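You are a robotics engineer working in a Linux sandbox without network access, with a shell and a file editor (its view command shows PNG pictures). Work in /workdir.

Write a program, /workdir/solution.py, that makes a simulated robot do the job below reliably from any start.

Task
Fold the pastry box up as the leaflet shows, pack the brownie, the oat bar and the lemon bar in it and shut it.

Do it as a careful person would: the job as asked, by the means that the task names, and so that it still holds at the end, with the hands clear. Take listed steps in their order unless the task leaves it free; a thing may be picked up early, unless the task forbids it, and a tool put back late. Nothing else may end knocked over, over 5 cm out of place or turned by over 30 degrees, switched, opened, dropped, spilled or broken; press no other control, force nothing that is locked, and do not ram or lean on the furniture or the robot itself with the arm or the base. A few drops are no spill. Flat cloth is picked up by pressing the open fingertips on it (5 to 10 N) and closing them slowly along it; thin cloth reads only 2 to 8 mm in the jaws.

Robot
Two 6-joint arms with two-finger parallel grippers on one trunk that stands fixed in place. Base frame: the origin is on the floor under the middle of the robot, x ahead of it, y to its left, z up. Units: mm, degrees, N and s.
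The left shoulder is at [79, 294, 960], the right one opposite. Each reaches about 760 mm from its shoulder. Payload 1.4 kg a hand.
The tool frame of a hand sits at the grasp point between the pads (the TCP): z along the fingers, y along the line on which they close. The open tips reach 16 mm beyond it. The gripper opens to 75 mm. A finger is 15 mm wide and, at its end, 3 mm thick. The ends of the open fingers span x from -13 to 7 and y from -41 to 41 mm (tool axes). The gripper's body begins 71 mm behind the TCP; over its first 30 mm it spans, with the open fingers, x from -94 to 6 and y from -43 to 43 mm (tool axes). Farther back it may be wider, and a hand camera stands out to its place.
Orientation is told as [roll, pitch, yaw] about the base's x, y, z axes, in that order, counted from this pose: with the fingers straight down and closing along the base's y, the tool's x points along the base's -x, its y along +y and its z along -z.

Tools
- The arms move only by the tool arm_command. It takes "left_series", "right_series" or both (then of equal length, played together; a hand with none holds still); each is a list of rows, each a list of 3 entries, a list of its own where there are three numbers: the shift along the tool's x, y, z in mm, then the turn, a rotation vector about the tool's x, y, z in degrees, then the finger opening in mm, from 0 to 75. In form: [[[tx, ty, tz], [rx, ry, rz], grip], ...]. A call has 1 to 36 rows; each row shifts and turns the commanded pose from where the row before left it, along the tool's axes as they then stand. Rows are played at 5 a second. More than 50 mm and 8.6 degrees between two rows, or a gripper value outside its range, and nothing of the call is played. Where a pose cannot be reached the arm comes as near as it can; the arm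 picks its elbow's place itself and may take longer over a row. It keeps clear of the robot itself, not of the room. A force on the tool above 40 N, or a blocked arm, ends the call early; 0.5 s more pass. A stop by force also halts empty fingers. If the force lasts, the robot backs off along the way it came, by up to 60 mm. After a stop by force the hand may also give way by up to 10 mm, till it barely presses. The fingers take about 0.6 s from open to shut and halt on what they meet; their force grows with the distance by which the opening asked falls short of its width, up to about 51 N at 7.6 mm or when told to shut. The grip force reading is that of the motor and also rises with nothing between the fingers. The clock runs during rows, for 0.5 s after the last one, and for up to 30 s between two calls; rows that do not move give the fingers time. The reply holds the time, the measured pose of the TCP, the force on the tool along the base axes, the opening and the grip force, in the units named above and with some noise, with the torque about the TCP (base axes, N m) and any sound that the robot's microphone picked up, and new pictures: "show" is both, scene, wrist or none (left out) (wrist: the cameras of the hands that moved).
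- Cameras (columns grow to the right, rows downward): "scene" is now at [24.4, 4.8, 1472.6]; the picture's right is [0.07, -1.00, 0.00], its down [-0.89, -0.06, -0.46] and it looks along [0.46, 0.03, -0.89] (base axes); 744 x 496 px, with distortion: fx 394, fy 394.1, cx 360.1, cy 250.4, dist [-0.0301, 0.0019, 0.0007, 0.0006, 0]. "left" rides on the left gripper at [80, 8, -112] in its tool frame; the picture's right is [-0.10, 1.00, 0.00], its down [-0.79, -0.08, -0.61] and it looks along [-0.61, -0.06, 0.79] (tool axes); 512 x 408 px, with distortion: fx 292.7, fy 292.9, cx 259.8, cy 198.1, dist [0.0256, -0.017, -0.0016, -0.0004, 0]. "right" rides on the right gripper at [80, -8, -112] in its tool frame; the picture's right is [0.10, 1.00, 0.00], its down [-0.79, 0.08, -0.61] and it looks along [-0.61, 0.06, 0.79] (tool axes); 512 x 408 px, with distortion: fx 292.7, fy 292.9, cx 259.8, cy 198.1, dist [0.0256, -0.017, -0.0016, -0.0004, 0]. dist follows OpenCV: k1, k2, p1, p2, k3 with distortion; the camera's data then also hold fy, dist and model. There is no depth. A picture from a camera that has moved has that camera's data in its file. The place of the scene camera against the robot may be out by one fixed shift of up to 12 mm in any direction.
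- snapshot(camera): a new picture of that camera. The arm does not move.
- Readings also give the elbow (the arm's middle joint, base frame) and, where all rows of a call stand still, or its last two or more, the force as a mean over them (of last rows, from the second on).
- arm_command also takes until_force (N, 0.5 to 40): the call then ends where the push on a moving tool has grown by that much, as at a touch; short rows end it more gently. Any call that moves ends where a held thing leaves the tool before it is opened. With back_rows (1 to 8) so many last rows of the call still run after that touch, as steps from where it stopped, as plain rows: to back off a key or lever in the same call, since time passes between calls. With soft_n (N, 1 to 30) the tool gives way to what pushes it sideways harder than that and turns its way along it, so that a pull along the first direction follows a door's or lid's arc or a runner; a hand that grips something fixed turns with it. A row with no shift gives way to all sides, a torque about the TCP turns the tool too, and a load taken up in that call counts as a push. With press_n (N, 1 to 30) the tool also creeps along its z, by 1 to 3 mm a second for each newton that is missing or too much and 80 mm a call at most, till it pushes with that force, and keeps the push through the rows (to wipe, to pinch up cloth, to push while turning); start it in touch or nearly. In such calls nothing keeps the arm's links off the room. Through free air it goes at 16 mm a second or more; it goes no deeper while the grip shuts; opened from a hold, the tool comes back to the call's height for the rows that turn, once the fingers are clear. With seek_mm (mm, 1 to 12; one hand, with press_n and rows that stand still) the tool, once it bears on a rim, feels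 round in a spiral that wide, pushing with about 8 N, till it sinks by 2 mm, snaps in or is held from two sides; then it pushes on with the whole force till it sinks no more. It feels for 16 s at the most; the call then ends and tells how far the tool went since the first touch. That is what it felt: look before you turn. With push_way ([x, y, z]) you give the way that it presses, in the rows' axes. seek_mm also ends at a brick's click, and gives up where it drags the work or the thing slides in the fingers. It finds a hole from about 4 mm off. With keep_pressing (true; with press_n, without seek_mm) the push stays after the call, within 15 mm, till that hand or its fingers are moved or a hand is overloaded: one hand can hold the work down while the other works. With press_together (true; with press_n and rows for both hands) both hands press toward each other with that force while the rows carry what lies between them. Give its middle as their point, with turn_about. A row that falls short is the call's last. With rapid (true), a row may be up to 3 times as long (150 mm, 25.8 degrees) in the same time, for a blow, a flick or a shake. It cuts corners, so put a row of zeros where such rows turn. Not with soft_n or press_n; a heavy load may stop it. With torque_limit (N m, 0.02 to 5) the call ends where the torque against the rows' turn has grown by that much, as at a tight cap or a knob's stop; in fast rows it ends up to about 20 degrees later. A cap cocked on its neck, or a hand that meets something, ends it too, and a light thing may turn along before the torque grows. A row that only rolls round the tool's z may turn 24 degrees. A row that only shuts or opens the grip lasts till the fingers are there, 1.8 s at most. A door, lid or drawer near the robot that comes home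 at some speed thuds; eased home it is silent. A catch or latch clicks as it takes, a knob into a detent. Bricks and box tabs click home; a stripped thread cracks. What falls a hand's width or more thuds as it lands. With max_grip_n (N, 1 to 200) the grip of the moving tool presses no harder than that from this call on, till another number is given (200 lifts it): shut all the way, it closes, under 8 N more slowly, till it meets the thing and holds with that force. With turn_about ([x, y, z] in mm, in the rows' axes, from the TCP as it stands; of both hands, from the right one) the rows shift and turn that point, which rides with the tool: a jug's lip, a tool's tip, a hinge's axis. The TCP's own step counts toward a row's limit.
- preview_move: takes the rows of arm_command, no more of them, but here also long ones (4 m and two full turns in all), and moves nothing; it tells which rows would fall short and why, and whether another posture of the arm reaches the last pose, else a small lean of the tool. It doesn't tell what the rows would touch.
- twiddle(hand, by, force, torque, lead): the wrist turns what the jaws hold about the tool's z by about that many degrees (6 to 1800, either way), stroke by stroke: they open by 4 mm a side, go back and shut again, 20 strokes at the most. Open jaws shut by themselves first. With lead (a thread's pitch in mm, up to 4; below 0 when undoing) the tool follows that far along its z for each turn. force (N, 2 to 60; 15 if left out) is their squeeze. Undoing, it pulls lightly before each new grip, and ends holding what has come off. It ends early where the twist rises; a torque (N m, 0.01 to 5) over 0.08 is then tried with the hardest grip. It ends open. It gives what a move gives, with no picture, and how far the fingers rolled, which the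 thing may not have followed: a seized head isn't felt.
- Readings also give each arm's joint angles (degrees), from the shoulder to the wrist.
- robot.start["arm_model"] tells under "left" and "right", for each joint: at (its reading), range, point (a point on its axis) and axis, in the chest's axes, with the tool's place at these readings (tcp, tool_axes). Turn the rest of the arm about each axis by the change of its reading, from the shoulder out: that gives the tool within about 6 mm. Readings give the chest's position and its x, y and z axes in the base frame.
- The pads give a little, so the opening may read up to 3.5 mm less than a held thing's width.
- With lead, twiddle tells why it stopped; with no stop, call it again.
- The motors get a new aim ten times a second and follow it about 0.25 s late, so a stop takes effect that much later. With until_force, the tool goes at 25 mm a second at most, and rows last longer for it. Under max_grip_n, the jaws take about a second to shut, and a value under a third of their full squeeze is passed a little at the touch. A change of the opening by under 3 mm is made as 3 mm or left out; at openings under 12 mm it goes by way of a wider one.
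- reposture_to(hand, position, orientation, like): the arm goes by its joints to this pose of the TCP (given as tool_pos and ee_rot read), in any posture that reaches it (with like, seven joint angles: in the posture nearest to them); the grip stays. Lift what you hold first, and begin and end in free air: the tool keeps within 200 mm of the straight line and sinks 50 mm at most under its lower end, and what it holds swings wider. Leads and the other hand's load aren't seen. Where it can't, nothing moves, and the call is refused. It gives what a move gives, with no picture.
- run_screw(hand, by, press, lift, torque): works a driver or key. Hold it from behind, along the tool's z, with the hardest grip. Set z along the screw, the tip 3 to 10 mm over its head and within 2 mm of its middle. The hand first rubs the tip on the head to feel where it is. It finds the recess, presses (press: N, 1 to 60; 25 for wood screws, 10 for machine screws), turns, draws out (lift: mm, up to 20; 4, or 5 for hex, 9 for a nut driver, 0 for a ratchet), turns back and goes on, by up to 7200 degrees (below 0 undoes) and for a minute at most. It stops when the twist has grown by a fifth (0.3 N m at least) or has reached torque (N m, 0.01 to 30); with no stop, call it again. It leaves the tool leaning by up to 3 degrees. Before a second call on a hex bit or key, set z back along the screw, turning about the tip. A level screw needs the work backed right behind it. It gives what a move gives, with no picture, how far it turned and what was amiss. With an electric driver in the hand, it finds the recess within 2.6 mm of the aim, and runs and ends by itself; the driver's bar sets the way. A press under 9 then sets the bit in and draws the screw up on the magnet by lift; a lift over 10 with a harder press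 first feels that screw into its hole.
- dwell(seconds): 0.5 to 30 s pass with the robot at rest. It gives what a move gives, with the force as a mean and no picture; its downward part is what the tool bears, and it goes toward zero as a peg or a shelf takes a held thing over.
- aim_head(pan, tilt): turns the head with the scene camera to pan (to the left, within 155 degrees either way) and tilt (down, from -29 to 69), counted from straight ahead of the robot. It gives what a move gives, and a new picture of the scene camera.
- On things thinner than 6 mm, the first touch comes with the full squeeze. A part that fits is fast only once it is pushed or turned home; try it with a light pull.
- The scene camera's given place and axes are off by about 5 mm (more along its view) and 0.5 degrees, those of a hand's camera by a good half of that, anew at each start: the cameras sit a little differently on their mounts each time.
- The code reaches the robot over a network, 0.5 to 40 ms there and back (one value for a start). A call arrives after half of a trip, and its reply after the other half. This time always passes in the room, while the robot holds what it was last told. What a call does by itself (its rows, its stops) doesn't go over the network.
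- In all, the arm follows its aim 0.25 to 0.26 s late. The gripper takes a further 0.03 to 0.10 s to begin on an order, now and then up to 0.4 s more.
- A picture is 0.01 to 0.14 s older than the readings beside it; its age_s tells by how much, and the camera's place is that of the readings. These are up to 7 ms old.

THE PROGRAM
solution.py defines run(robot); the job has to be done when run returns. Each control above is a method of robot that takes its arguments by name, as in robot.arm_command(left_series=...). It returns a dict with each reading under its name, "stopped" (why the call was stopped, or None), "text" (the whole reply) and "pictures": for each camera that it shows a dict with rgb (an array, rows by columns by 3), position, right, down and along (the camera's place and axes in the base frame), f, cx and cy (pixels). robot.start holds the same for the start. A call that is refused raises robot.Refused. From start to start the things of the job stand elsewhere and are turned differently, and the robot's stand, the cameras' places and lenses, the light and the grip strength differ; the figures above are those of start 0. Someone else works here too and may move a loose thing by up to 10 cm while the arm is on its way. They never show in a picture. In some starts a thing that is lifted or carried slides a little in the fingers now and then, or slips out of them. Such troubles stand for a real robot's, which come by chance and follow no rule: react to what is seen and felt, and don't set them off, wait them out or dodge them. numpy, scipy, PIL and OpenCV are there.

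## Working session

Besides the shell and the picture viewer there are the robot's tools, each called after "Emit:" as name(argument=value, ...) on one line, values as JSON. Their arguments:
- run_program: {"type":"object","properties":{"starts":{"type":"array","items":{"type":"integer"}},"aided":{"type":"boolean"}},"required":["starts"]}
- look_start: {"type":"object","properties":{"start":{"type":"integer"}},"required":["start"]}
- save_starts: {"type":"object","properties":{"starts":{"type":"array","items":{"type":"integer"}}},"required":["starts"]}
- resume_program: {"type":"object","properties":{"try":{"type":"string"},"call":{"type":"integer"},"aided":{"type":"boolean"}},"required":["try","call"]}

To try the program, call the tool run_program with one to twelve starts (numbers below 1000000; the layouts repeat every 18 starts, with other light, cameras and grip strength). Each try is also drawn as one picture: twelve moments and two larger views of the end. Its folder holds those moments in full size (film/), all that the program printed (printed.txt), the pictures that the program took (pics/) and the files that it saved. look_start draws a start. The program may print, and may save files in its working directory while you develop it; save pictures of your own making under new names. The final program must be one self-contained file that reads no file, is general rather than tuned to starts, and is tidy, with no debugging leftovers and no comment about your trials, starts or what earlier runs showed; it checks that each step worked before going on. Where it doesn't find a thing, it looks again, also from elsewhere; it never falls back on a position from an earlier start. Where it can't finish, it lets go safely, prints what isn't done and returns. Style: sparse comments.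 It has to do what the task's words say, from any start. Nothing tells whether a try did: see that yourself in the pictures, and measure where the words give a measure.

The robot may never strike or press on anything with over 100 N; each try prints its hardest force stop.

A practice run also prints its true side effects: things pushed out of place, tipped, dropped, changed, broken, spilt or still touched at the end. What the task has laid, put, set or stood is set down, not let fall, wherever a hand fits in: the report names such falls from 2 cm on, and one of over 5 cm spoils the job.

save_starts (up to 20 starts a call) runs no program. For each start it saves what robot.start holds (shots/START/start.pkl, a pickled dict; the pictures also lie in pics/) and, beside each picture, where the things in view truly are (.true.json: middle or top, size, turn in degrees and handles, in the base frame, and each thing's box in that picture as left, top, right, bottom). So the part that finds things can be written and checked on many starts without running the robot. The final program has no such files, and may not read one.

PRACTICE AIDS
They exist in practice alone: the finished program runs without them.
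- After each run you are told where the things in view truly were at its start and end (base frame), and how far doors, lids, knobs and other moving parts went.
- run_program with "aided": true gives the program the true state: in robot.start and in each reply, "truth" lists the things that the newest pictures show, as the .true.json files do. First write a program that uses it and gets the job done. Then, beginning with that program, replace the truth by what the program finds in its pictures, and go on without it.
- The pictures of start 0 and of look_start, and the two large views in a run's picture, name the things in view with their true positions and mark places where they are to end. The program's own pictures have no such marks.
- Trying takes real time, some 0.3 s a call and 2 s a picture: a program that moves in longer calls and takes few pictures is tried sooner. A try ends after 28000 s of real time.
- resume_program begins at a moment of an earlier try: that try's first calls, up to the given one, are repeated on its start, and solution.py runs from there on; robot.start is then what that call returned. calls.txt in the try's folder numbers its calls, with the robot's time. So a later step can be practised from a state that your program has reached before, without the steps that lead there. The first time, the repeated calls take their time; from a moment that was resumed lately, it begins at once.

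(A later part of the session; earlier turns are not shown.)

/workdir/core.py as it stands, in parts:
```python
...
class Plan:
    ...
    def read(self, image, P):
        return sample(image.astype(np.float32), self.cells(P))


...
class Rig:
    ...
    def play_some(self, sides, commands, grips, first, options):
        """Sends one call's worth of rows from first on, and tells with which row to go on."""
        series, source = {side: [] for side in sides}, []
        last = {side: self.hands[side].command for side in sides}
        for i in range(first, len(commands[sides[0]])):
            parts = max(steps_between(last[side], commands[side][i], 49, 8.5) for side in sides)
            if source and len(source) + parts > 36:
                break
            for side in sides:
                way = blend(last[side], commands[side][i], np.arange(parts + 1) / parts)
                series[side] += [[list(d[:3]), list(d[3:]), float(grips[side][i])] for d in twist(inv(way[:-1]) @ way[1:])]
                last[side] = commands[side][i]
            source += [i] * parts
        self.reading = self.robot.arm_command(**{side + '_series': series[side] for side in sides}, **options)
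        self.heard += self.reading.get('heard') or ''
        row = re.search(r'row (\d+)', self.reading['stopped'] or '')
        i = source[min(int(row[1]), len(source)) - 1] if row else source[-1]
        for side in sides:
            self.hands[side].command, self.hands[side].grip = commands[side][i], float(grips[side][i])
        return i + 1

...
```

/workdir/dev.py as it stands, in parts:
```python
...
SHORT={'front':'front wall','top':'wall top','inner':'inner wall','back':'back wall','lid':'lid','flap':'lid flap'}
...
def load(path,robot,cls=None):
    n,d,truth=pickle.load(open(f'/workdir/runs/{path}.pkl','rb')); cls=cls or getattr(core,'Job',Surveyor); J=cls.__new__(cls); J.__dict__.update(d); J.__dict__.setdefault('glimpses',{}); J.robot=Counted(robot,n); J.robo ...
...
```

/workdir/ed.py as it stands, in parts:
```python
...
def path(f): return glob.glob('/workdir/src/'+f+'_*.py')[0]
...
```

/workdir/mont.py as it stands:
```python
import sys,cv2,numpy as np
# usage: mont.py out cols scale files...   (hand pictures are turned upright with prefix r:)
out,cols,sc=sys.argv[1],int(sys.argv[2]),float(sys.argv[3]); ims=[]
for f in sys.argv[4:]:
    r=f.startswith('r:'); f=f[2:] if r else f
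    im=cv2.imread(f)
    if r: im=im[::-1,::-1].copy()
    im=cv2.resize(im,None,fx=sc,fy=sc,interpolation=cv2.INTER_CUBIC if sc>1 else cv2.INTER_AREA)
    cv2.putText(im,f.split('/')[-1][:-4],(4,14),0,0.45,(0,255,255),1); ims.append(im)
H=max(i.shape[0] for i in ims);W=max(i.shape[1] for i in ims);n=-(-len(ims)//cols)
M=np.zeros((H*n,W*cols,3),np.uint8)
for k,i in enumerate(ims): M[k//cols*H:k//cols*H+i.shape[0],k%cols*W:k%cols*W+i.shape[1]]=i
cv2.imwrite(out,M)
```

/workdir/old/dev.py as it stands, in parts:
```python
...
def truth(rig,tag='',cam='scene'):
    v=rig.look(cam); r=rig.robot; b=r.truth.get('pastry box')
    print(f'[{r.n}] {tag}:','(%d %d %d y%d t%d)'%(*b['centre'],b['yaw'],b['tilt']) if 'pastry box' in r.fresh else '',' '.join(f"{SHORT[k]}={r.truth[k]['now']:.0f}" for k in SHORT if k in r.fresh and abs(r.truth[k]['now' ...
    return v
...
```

View /workdir/v/a.png

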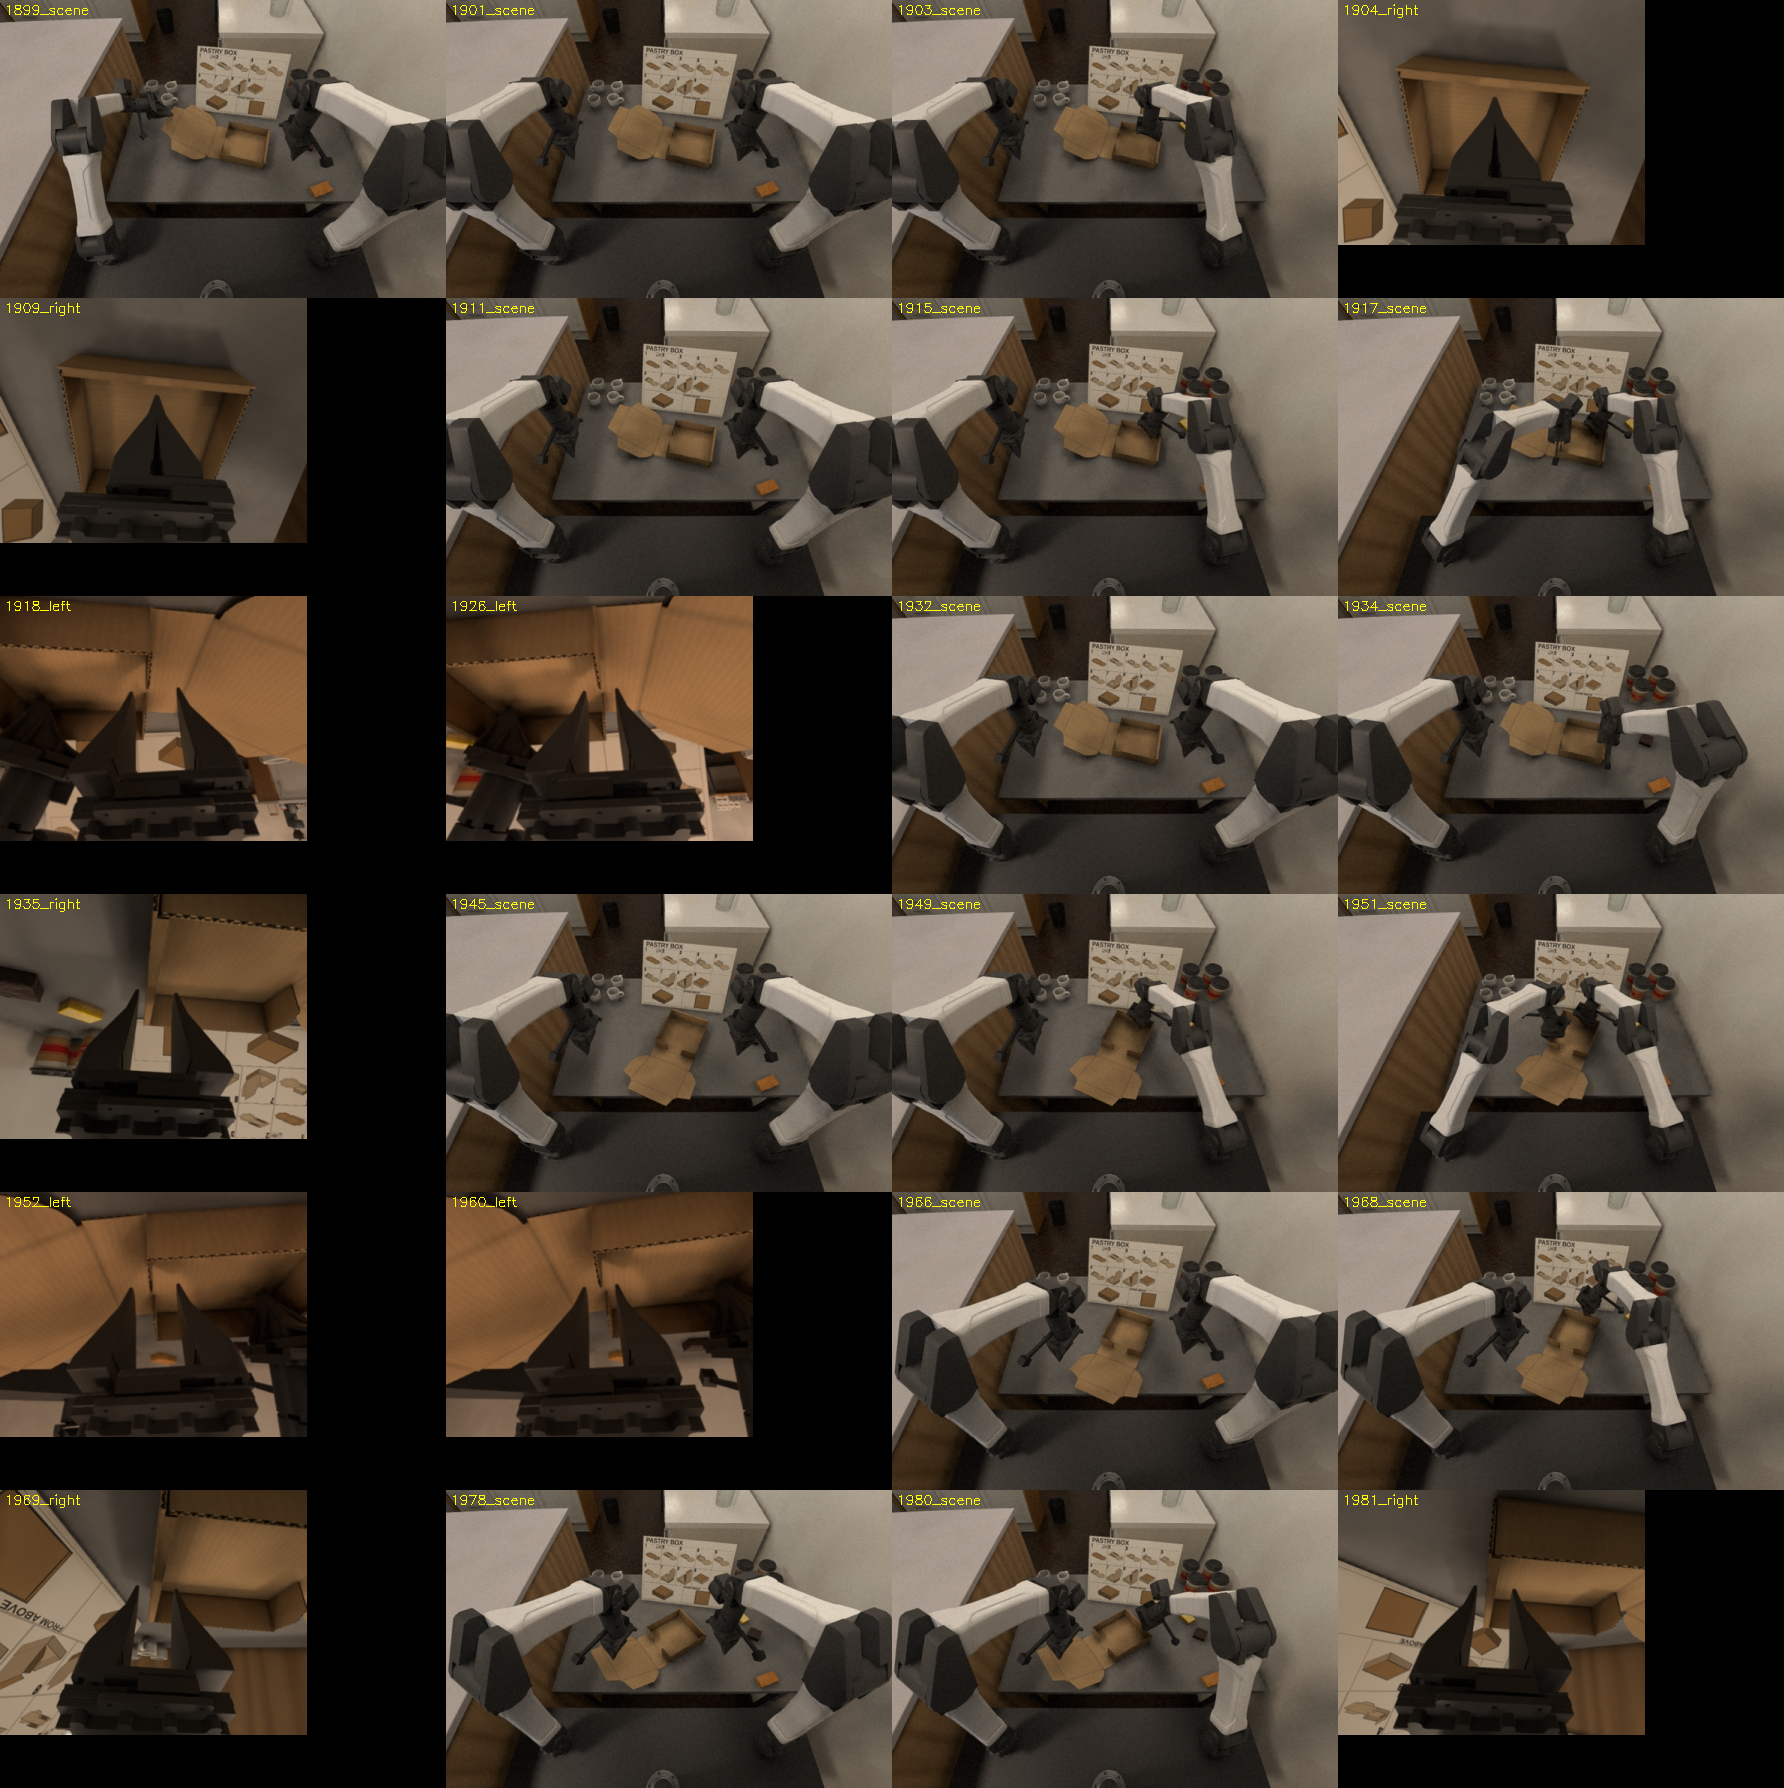

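```bash
cd /workdir && cat > e2.py <<'E'
import glob,re,pickle,sys,os
import dev,core
from dev import SHORT
for f in sorted(glob.glob('runs/1[01][0-9]_start*/full.txt')):
    d=os.path.dirname(f); L=open(f).read().split('\n')
    for i,l in enumerate(L):
        m=re.match(r'\[(\d+)\] Raise',l)
        if m:
            n=int(m[1]); p=f'{d}/ck{n:04d}.pkl'
            if not os.path.exists(p): continue
            try: _,dd,truth=pickle.load(open(p,'rb'))
            except Exception as e: continue
            t={k:truth[v]['now'] for k,v in SHORT.items() if v in truth and 'now' in truth[v]}
            ob=next((x for x in L[i:] if 'observe' in x),'')
            print(d[5:],n,'ears %.1f %.1f sides %.1f %.1f'%tuple(t.get(k,-1) for k in ('near back ear','far back ear','near side','far side')),re.findall(r'(?:back|lid) \S+ \(\S+\)',ob))
E
python3 e2.py; sed -n 1,110p src/c_box.py
```

```text
102_start33 626 ears 86.1 86.6 sides 89.0 89.0 ['back 37>37 (3)', 'lid 8>10 (8)']
103_start33 626 ears 86.1 86.6 sides 89.0 89.0 ['back 37>36 (39)', 'lid 8>11 (8)']
104_start33 626 ears 86.1 86.6 sides 89.0 89.0 ['back 37>39 (39)', 'lid 8>8 (8)']
105_start49 706 ears 88.8 88.4 sides 89.0 89.0 ['back 37>38 (38)', 'lid 8>10 (9)']
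105_start49 804 ears 89.9 89.8 sides 89.0 89.0 ['back 37>39 (90)', 'lid 8>9 (9)']
105_start65 677 ears 88.7 85.4 sides 89.2 89.2 ['back 37>39 (38)', 'lid 8>6 (8)']
105_start65 762 ears 89.2 86.5 sides 89.2 89.2 ['back 37>38 (38)', 'lid 8>8 (8)']
110_start201 703 ears 86.4 89.0 sides 89.3 89.3 ['back 37>37 (38)', 'lid 8>10 (8)']
110_start201 836 ears 86.5 89.5 sides 89.3 89.3 ['back 37>39 (38)', 'lid 8>6 (8)']
110_start203 726 ears 88.0 88.8 sides 89.3 89.3 ['back 37>37 (37)', 'lid 8>8 (8)']
110_start203 824 ears 88.5 89.8 sides 89.2 89.2 ['back 37>36 (39)', 'lid 8>11 (8)']
110_start206 576 ears 88.7 86.1 sides 89.0 89.0 ['back 37>36 (37)', 'lid 8>11 (8)']
110_start206 720 ears 89.0 86.6 sides 89.2 89.2 ['back 37>40 (39)', 'lid 8>8 (9)']
110_start208 556 ears 88.6 89.2 sides 89.0 89.0 ['back 37>39 (38)', 'lid 8>9 (9)']
110_start208 666 ears 89.0 89.7 sides 89.1 89.1 ['back 37>39 (39)', 'lid 8>9 (9)']
110_start209 661 ears 88.8 85.3 sides 89.2 89.2 ['back 37>39 (37)', 'lid 8>6 (8)']
110_start209 760 ears 89.7 86.4 sides 89.2 89.2 ['back 37>38 (38)', 'lid 8>8 (8)']
110_start210 566 ears 88.6 89.1 sides 89.1 89.1 ['back 37>38 (37)', 'lid 8>7 (8)']
110_start210 691 ears 89.9 89.8 sides 89.2 89.2 ['back 37>39 (39)', 'lid 8>9 (9)']
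110_start212 617 ears 88.3 88.2 sides 89.3 89.3 ['back 37>37 (37)', 'lid 8>8 (7)']
110_start212 717 ears 89.0 89.2 sides 89.3 89.3 ['back 37>37 (38)', 'lid 8>8 (8)']
110_start214 686 ears 88.6 85.4 sides 89.2 89.2 ['back 37>36 (37)', 'lid 8>10 (8)']
110_start214 800 ears 89.1 86.3 sides 89.2 89.2 ['back 37>38 (39)', 'lid 8>9 (9)']
110_start215 567 ears 83.3 86.1 sides 89.2 89.2 ['back 37>37 (38)', 'lid 8>10 (8)']
110_start215 710 ears 86.1 86.8 sides 89.2 89.2 ['back 37>40 (38)', 'lid 8>6 (8)']
111_start306 687 ears 88.3 85.5 sides 89.2 89.2 ['back 37>38 (38)', 'lid 8>9 (8)']
111_start306 834 ears 89.3 86.3 sides 89.2 89.2 ['back 37>38 (38)', 'lid 8>9 (8)']
111_start307 609 ears 85.1 88.8 sides 89.1 89.3 ['back 37>37 (37)', 'lid 8>9 (8)']
111_start307 707 ears 86.4 89.7 sides 89.2 89.2 ['back 37>39 (39)', 'lid 8>8 (9)']
111_start308 784 ears 88.7 85.9 sides 89.3 89.3 ['back 37>38 (38)', 'lid 8>8 (8)']
111_start310 685 ears 88.4 87.5 sides 89.2 89.2 ['back 37>36 (37)', 'lid 8>9 (8)']
111_start310 787 ears 89.9 88.0 sides 89.2 89.2 ['back 37>39 (38)', 'lid 8>8 (8)']
111_start312 694 ears 85.9 89.2 sides 89.1 89.1 ['back 37>38 (38)', 'lid 8>9 (8)']
111_start312 831 ears 86.8 89.8 sides 89.3 89.3 ['back 37>39 (39)', 'lid 8>9 (9)']
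111_start313 539 ears 88.8 88.4 sides 89.1 89.1 ['back 37>38 (38)', 'lid 8>9 (9)']
111_start313 647 ears 89.6 89.1 sides 89.2 89.2 ['back 37>39 (39)', 'lid 8>8 (8)']
111_start315 687 ears 88.3 88.6 sides 89.3 89.3 ['back 37>37 (38)', 'lid 8>9 (8)']
111_start315 811 ears 88.8 89.3 sides 89.3 89.3 ['back 37>40 (39)', 'lid 8>8 (9)']
111_start316 550 ears 88.4 89.0 sides 89.2 89.2 ['back 37>38 (38)', 'lid 8>9 (8)']
111_start316 650 ears 89.2 89.7 sides 89.2 89.2 ['back 37>39 (39)', 'lid 8>9 (10)']
111_start319 704 ears 88.3 89.0 sides 89.2 89.2 ['back 37>38 (38)', 'lid 8>9 (8)']
111_start319 839 ears 89.6 89.5 sides 89.2 89.2 ['back 37>40 (39)', 'lid 8>9 (9)']
111_start322 659 ears 87.7 89.0 sides 89.3 89.3 ['back 37>36 (38)', 'lid 8>11 (9)']
111_start322 772 ears 88.8 89.6 sides 89.3 89.3 ['back 37>38 (39)', 'lid 8>10 (9)']
111_start322 927 ears 88.9 89.6 sides 91.1 91.4 ['back 37>34 (32)', 'lid 26>26 (29)']
111_start322 983 ears 88.7 89.4 sides 91.0 91.4 ['back 37>31 (30)', 'lid 25>28 (28)']
111_start322 1071 ears 88.6 89.2 sides 91.0 91.3 ['back 37>32 (28)', 'lid 18>23 (28)']
111_start330 711 ears 89.3 88.1 sides 89.5 89.5 ['back 37>38 (38)', 'lid 8>8 (8)']
111_start330 848 ears 89.8 88.9 sides 89.6 89.6 ['back 37>39 (39)', 'lid 8>8 (9)']
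115_start397 603 ears 85.6 88.6 sides 89.0 89.0 ['back 37>37 (38)', 'lid 8>9 (8)']
115_start397 702 ears 86.0 89.6 sides 89.2 89.2 ['back 37>39 (39)', 'lid 8>8 (8)']
115_start398 695 ears 88.6 85.6 sides 89.1 89.1 ['back 37>37 (37)', 'lid 8>9 (9)']
115_start398 845 ears 89.5 86.6 sides 89.4 89.4 ['back 37>40 (39)', 'lid 8>8 (9)']
115_start399 782 ears 87.9 86.2 sides 89.2 89.2 ['back 37>40 (38)', 'lid 8>5 (8)']
115_start399 914 ears 88.5 86.9 sides 89.3 89.3 ['back 37>39 (39)', 'lid 8>9 (9)']
115_start401 732 ears 88.1 85.8 sides 89.3 89.3 ['back 37>38 (37)', 'lid 8>8 (8)']
115_start401 832 ears 89.2 86.7 sides 89.3 89.3 ['back 37>39 (38)', 'lid 8>8 (8)']
115_start404 572 ears 88.8 86.3 sides 89.1 89.1 ['back 37>39 (37)', 'lid 8>9 (9)']
115_start404 705 ears 89.6 86.7 sides 89.2 89.2 ['back 37>40 (39)', 'lid 8>9 (10)']
115_start405 629 ears 88.4 89.4 sides 88.9 88.9 ['back 37>38 (38)', 'lid 8>8 (8)']
115_start405 761 ears 89.2 89.8 sides 89.2 89.2 ['back 37>40 (39)', 'lid 8>8 (9)']
115_start407 800 ears 88.3 85.7 sides 89.1 89.1 ['back 37>36 (38)', 'lid 8>10 (8)']
115_start407 910 ears 89.6 86.6 sides 89.2 89.2 ['back 37>36 (38)', 'lid 8>9 (8)']
115_start409 640 ears 89.1 89.0 sides 89.3 89.3 ['back 37>41 (38)', 'lid 8>6 (9)']
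115_start410 752 ears 85.4 88.2 sides 89.2 89.2 ['back 37>36 (37)', 'lid 8>10 (8)']
115_start410 852 ears 86.1 89.4 sides 89.2 89.2 ['back 37>40 (39)', 'lid 8>7 (8)']
115_start411 472 ears 85.1 85.9 sides 89.0 89.0 ['back 37>38 (38)', 'lid 8>9 (9)']
115_start411 580 ears 86.1 86.7 sides 89.1 89.1 ['back 37>40 (39)', 'lid 8>8 (9)']
115_start412 706 ears 87.8 88.9 sides 89.2 89.2 ['back 37>37 (38)', 'lid 8>9 (8)']
115_start412 814 ears 89.1 89.6 sides 89.2 89.2 ['back 37>38 (39)', 'lid 8>8 (8)']
115_start413 579 ears 88.0 88.3 sides 89.3 89.3 ['back 37>38 (90)', 'lid 8>8 (8)']
115_start413 710 ears 89.2 88.9 sides 89.2 89.2 ['back 37>40 (39)', 'lid 8>8 (10)']
# ---------------------------------------------------------------- the box
# The box frame stands on the table under the base's middle, with y toward the lid.

def mirrored(half):
    return half + [(-x, y) for x, y in half[::-1]]


class Panel:
    """A panel in its own frame: x along its crease, y out over it, z = 0 in the middle of the card."""

    def __init__(self, parent, at, facing, outline):
        self.parent = parent
        self.seat = move(*at, 0 if parent else CARD / 2) @ turn(Z, facing)
        outline = np.array(outline, np.float32)
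        if cv2.contourArea(outline, oriented=True) < 0:
            outline = outline[::-1].copy()
        self.outline = np.c_[outline, np.zeros(len(outline))]
        self.low, self.high = self.outline.min(0) - Z * CARD / 2, self.outline.max(0) + Z * CARD / 2
        self.reach = self.high[1]
        hull = cv2.convexHull(outline)[:, 0].astype(float)
        self.normals = unit(np.roll(hull, -1, 0) - hull)[:, ::-1] * (1, -1)
        self.limits = (hull * self.normals).sum(1)

    def holds(self, P):
        return (P[..., :2] @ self.normals.T <= self.limits).all(-1)


def all_panels():
    panels = {
        'base': Panel(None, (0, 0), 0, mirrored([(91.3, -96.7), (91.3, 96.7)])),
        'front': Panel('base', (0, -96.7), 180, mirrored([(92.8, 0), (92.8, 55.3)])),
        'top': Panel('front', (0, 55.3), 0, mirrored([(88.5, 0), (88.5, 6.5)])),
        'inner': Panel('top', (0, 6.5), 0, mirrored([(88.5, 0), (85.7, 53.5), (70, 53.5), (68, 56.5), (36, 56.5), (34, 53.5)])),
        'back': Panel('base', (0, 96.7), 0, mirrored([(91.5, 0), (91.5, 55.2)])),
        'lid': Panel('back', (0, 55.2), 0, mirrored([(86.8, 0), (86.8, 182.1)])),
        'flap': Panel('lid', (0, 182.1), 0, mirrored([(82.8, 0), (71.2, 47.6)]))}
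    for name, s in (('near', -1), ('far', 1)):
        panels[name + ' side'] = Panel('base', (s * 91.3, 0), -90 * s, mirrored([(93.5, 0), (93.5, 55.3)]))
        for ear, t, end in (('front', s, 59.9), ('back', -s, 58.2)):
            corners = [(3.2, 0), (53.3, 0), (53.3, 38.5), (44, end), (3.2, end)]
            panels[f'{name} {ear} ear'] = Panel(name + ' side', (t * 93.5, 0), -90 * t, [(-t * x, y) for x, y in corners])
        corners = [(3.1, 0), (8.4, 11.8), (18.3, 24), (35.5, 36.2), (57.6, 47.4), (158.1, 47.4), (176.5, 0)]
        panels[name + ' wing'] = Panel('lid', (s * 86.8, 0), -90 * s, [(-s * x, y) for x, y in corners])
    return panels


PANELS = all_panels()
NAMES = list(PANELS)


def tipped(tilt):
    """The tray tipped over its front edge."""
    return move(0, -98.2, 0) @ turn(X, tilt) @ move(0, 98.2, 0)


def unfold(angles):
    """Each panel's pose in the box frame."""
    poses = {None: tipped(angles.get('tilt', 0))}
    for name, panel in PANELS.items():
        poses[name] = poses[panel.parent] @ panel.seat @ turn(X, angles.get(name, 0))
    del poses[None]
    return poses


SIDES = ('far side', 'near side')
EARS = ('far front ear', 'near front ear', 'far back ear', 'near back ear')
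FRONT_PANELS = ('front', 'top', 'inner', *EARS[:2])
WALLS = FRONT_PANELS + SIDES + EARS[2:]
WINGS = ('near wing', 'far wing')
LID_PANELS = ('back', 'lid', 'flap', *WINGS)


def locked(angles):
    return angles.get('top', 0) == 90


def shut(angles):
    return angles.get('back', 0) > 80 and angles.get('lid', 0) > 84


def hinge(angles, name):
    return unfold({**angles, name: 0})[name]


def with_children(names):
    family = set(names)
    for name, panel in PANELS.items():
        if panel.parent in family:
            family.add(name)
    return family


class Marks:
    """Points on panels, each with the direction across the edge or line that it lies on."""

    def __init__(self, segments, spacing=4):
        rows = []
        for name, a, b in segments:
            way = unit(np.subtract(b, a, dtype=float))
            for t in np.arange(2.5, math.dist(a, b) - 2.4, spacing):
                rows.append((NAMES.index(name), *(a + t * way), 0, 1, way[1], -way[0], 0, 0, 0, 0, 1, 0))
        rows = np.array(rows)
        self.panel, self.local = rows[:, 0].astype(int), rows[:, 1:].reshape(-1, 3, 4)

    def placed(self, angles, pick=slice(None)):
        """The points, their directions and their panels' normals, in the box frame."""
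        poses = np.array(list(unfold(angles).values()))
        return np.einsum('nij,nkj->kni', poses[self.panel[pick], :3], self.local[pick])
```

```bash
cd /workdir && P=runs/122_start1015/pics; ls $P | grep png | sort -n | awk -F_ '$1>=480 && $1<=900' | tr '\n' ' '; python3 mont.py v/a.png 6 0.4 $(ls $P | grep scene.png | sort -n | awk -F_ -v p=$P '$1>=480 && $1<=900 {print p"/"$0}' | head -54)
```

```text
482_left.png 488_scene.png 491_scene.png 492_right.png 501_scene.png 516_scene.png 520_scene.png 523_scene.png 524_right.png 538_right.png 543_scene.png 545_scene.png 546_right.png 551_right.png 553_scene.png 555_scene.png 556_right.png 568_left.png 574_scene.png 575_scene.png 577_scene.png 578_right.png 589_left.png 595_scene.png 596_scene.png 598_scene.png 599_right.png 610_left.png 615_scene.png 616_scene.png 618_scene.png 619_right.png 624_right.png 625_scene.png 627_scene.png 628_right.png 638_scene.png 642_scene.png 644_scene.png 645_left.png 653_left.png 659_scene.png 661_scene.png 662_right.png 672_scene.png 676_scene.png 678_scene.png 679_left.png 687_left.png 693_scene.png 695_scene.png 696_right.png 707_left.png 712_scene.png 713_scene.png 715_scene.png 716_right.png 721_right.png 723_scene.png 727_scene.png 729_scene.png 730_left.png 738_left.png 744_scene.png 746_scene.png 747_right.png 757_scene.png 761_scene.png 763_scene.png 764_left.png 772_left.png 778_scene.png 780_scene.png 781_right.png 790_scene.png 792_scene.png 793_right.png 805_left.png 811_scene.png 812_scene.png 814_scene.png 815_right.png 820_right.png 822_scene.png 824_scene.png 825_right.png 834_scene.png 838_scene.png 840_scene.png 841_left.png 849_left.png 855_scene.png 857_scene.png 858_right.png 868_scene.png 872_scene.png 874_scene.png 875_left.png 883_left.png 889_scene.png 891_scene.png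 892_right.png 
```

View /workdir/v/a.png

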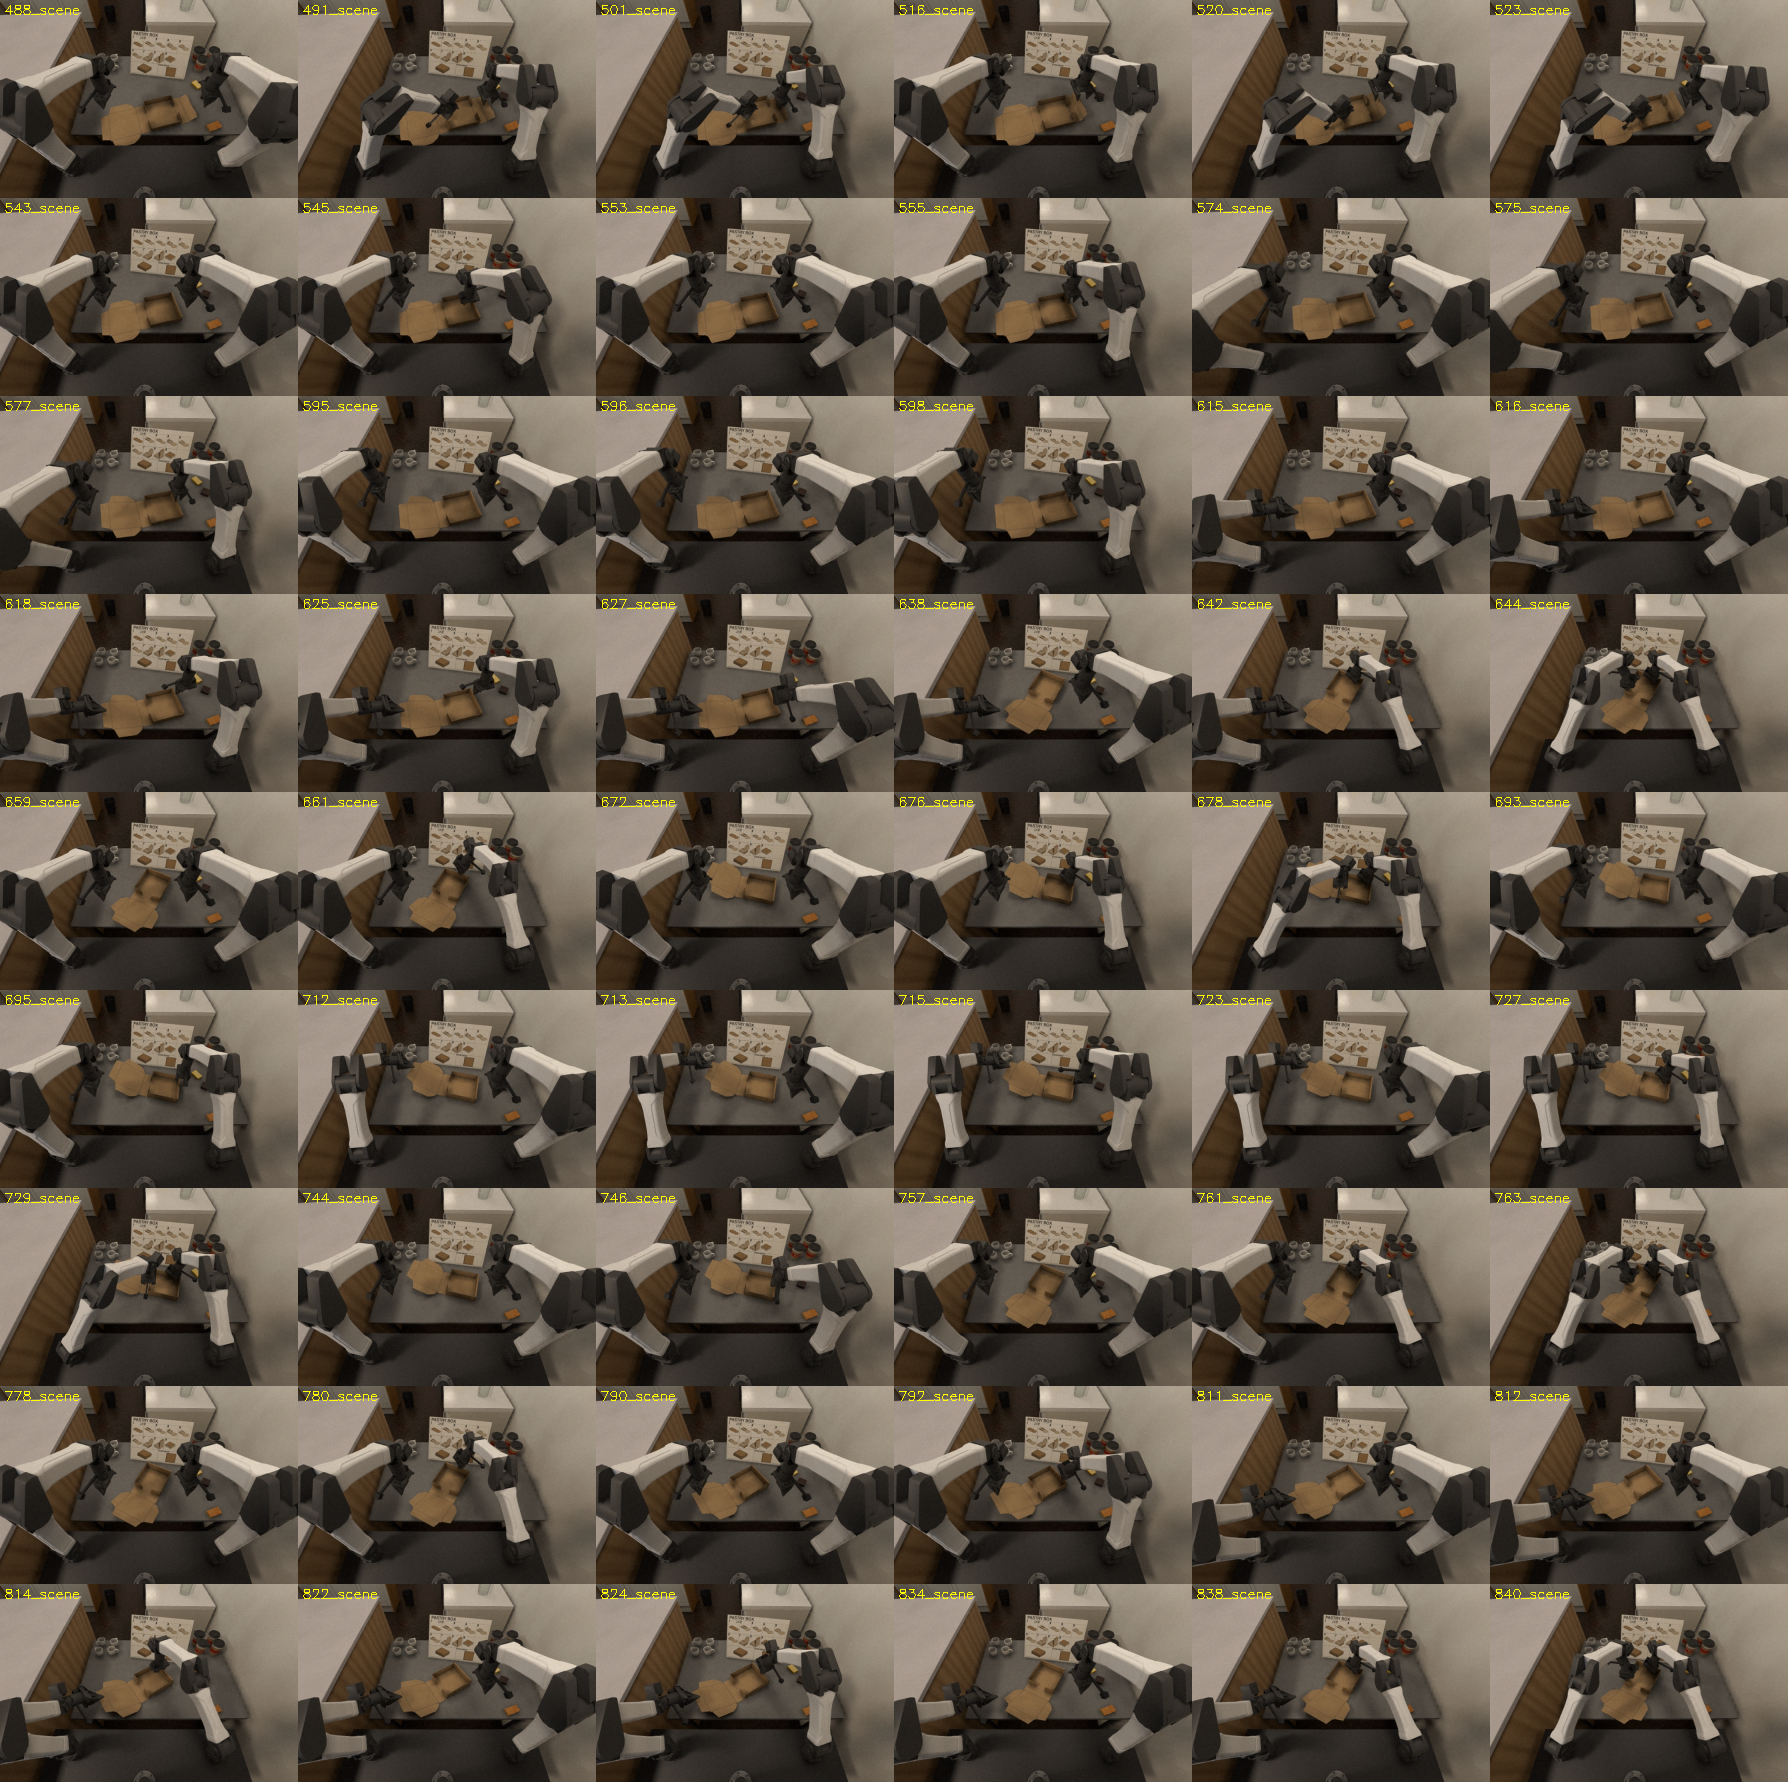

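```bash
cd /workdir && cat > z.py <<'E'
import cv2,numpy as np,sys
P='runs/122_start1015/pics/'
ims=[]
for n in ('553','574','595','615'):
    im=cv2.imread(P+n+'_scene.png')[215:375,235:475]
    im=cv2.resize(np.clip(im*1.5,0,255).astype(np.uint8),(900,600),interpolation=cv2.INTER_CUBIC); cv2.putText(im,n,(4,14),0,0.5,(0,255,255),1); ims.append(im)
h=[]
for n in ('568_left','589_left','610_left'):
    im=cv2.resize(np.clip(cv2.imread(P+n+'.png')*1.4,0,255).astype(np.uint8),(600,478)); cv2.putText(im,n,(4,14),0,0.5,(0,255,255),1); h.append(im)
cv2.imwrite('v/a.png',np.vstack([np.hstack(ims[:2]),np.hstack(ims[2:]),np.hstack(h)]))
E
python3 z.py; sed -n 515,600p runs/122_start1015/calls.txt | tr '\n' ';' | sed 's/ arm_command//g'
```

```text
515 1196.1 s snapshot;516 1199.2 s;517 1199.2 s snapshot;518 1205.6 s;519 1205.6 s snapshot;520 1205.9 s snapshot;521 1209.0 s;522 1210.5 s;523 1212.8 s;524 1217.0 s;525 1219.9 s;526 1221.7 s;527 1229.5 s;528 1231.2 s;529 1239.8 s dwell;530 1243.8 s;531 1245.0 s;532 1245.0 s snapshot;533 1246.3 s;534 1247.9 s;535 1250.9 s;536 1252.3 s;537 1254.2 s;538 1254.2 s snapshot;539 1260.0 s snapshot;540 1267.2 s;541 1267.2 s snapshot;542 1267.5 s snapshot;543 1270.5 s;544 1272.0 s;545 1276.5 s;546 1279.2 s;547 1280.9 s;548 1288.7 s;549 1290.4 s;550 1299.0 s dwell;551 1302.9 s;552 1304.0 s;553 1304.1 s snapshot;554 1305.4 s;555 1306.9 s;556 1309.9 s;557 1311.3 s;558 1313.3 s;559 1313.3 s snapshot;560 1318.6 s snapshot;561 1325.3 s;562 1325.3 s snapshot;563 1325.6 s snapshot;564 1328.6 s;565 1330.1 s;566 1334.6 s;567 1338.2 s;568 1339.9 s;569 1347.7 s;570 1349.4 s;571 1357.9 s dwell;572 1361.8 s;573 1363.0 s;574 1363.0 s snapshot;575 1364.3 s;576 1365.9 s;577 1367.3 s;578 1369.2 s;579 1369.3 s snapshot;580 1374.3 s snapshot;581 1384.1 s;582 1384.2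 s snapshot;583 1384.4 s snapshot;584 1387.1 s;585 1391.3 s;586 1392.8 s;587 1394.2 s;588 1394.2 s snapshot;589 1394.3 s snapshot;590 1421.6 s;591 1421.7 s snapshot;592 1421.9 s snapshot;593 1424.8 s;594 1426.3 s;595 1434.1 s;596 1439.0 s;597 1440.4 s;598 1441.9 s;599 1443.3 s;600 1444.7 s;
```

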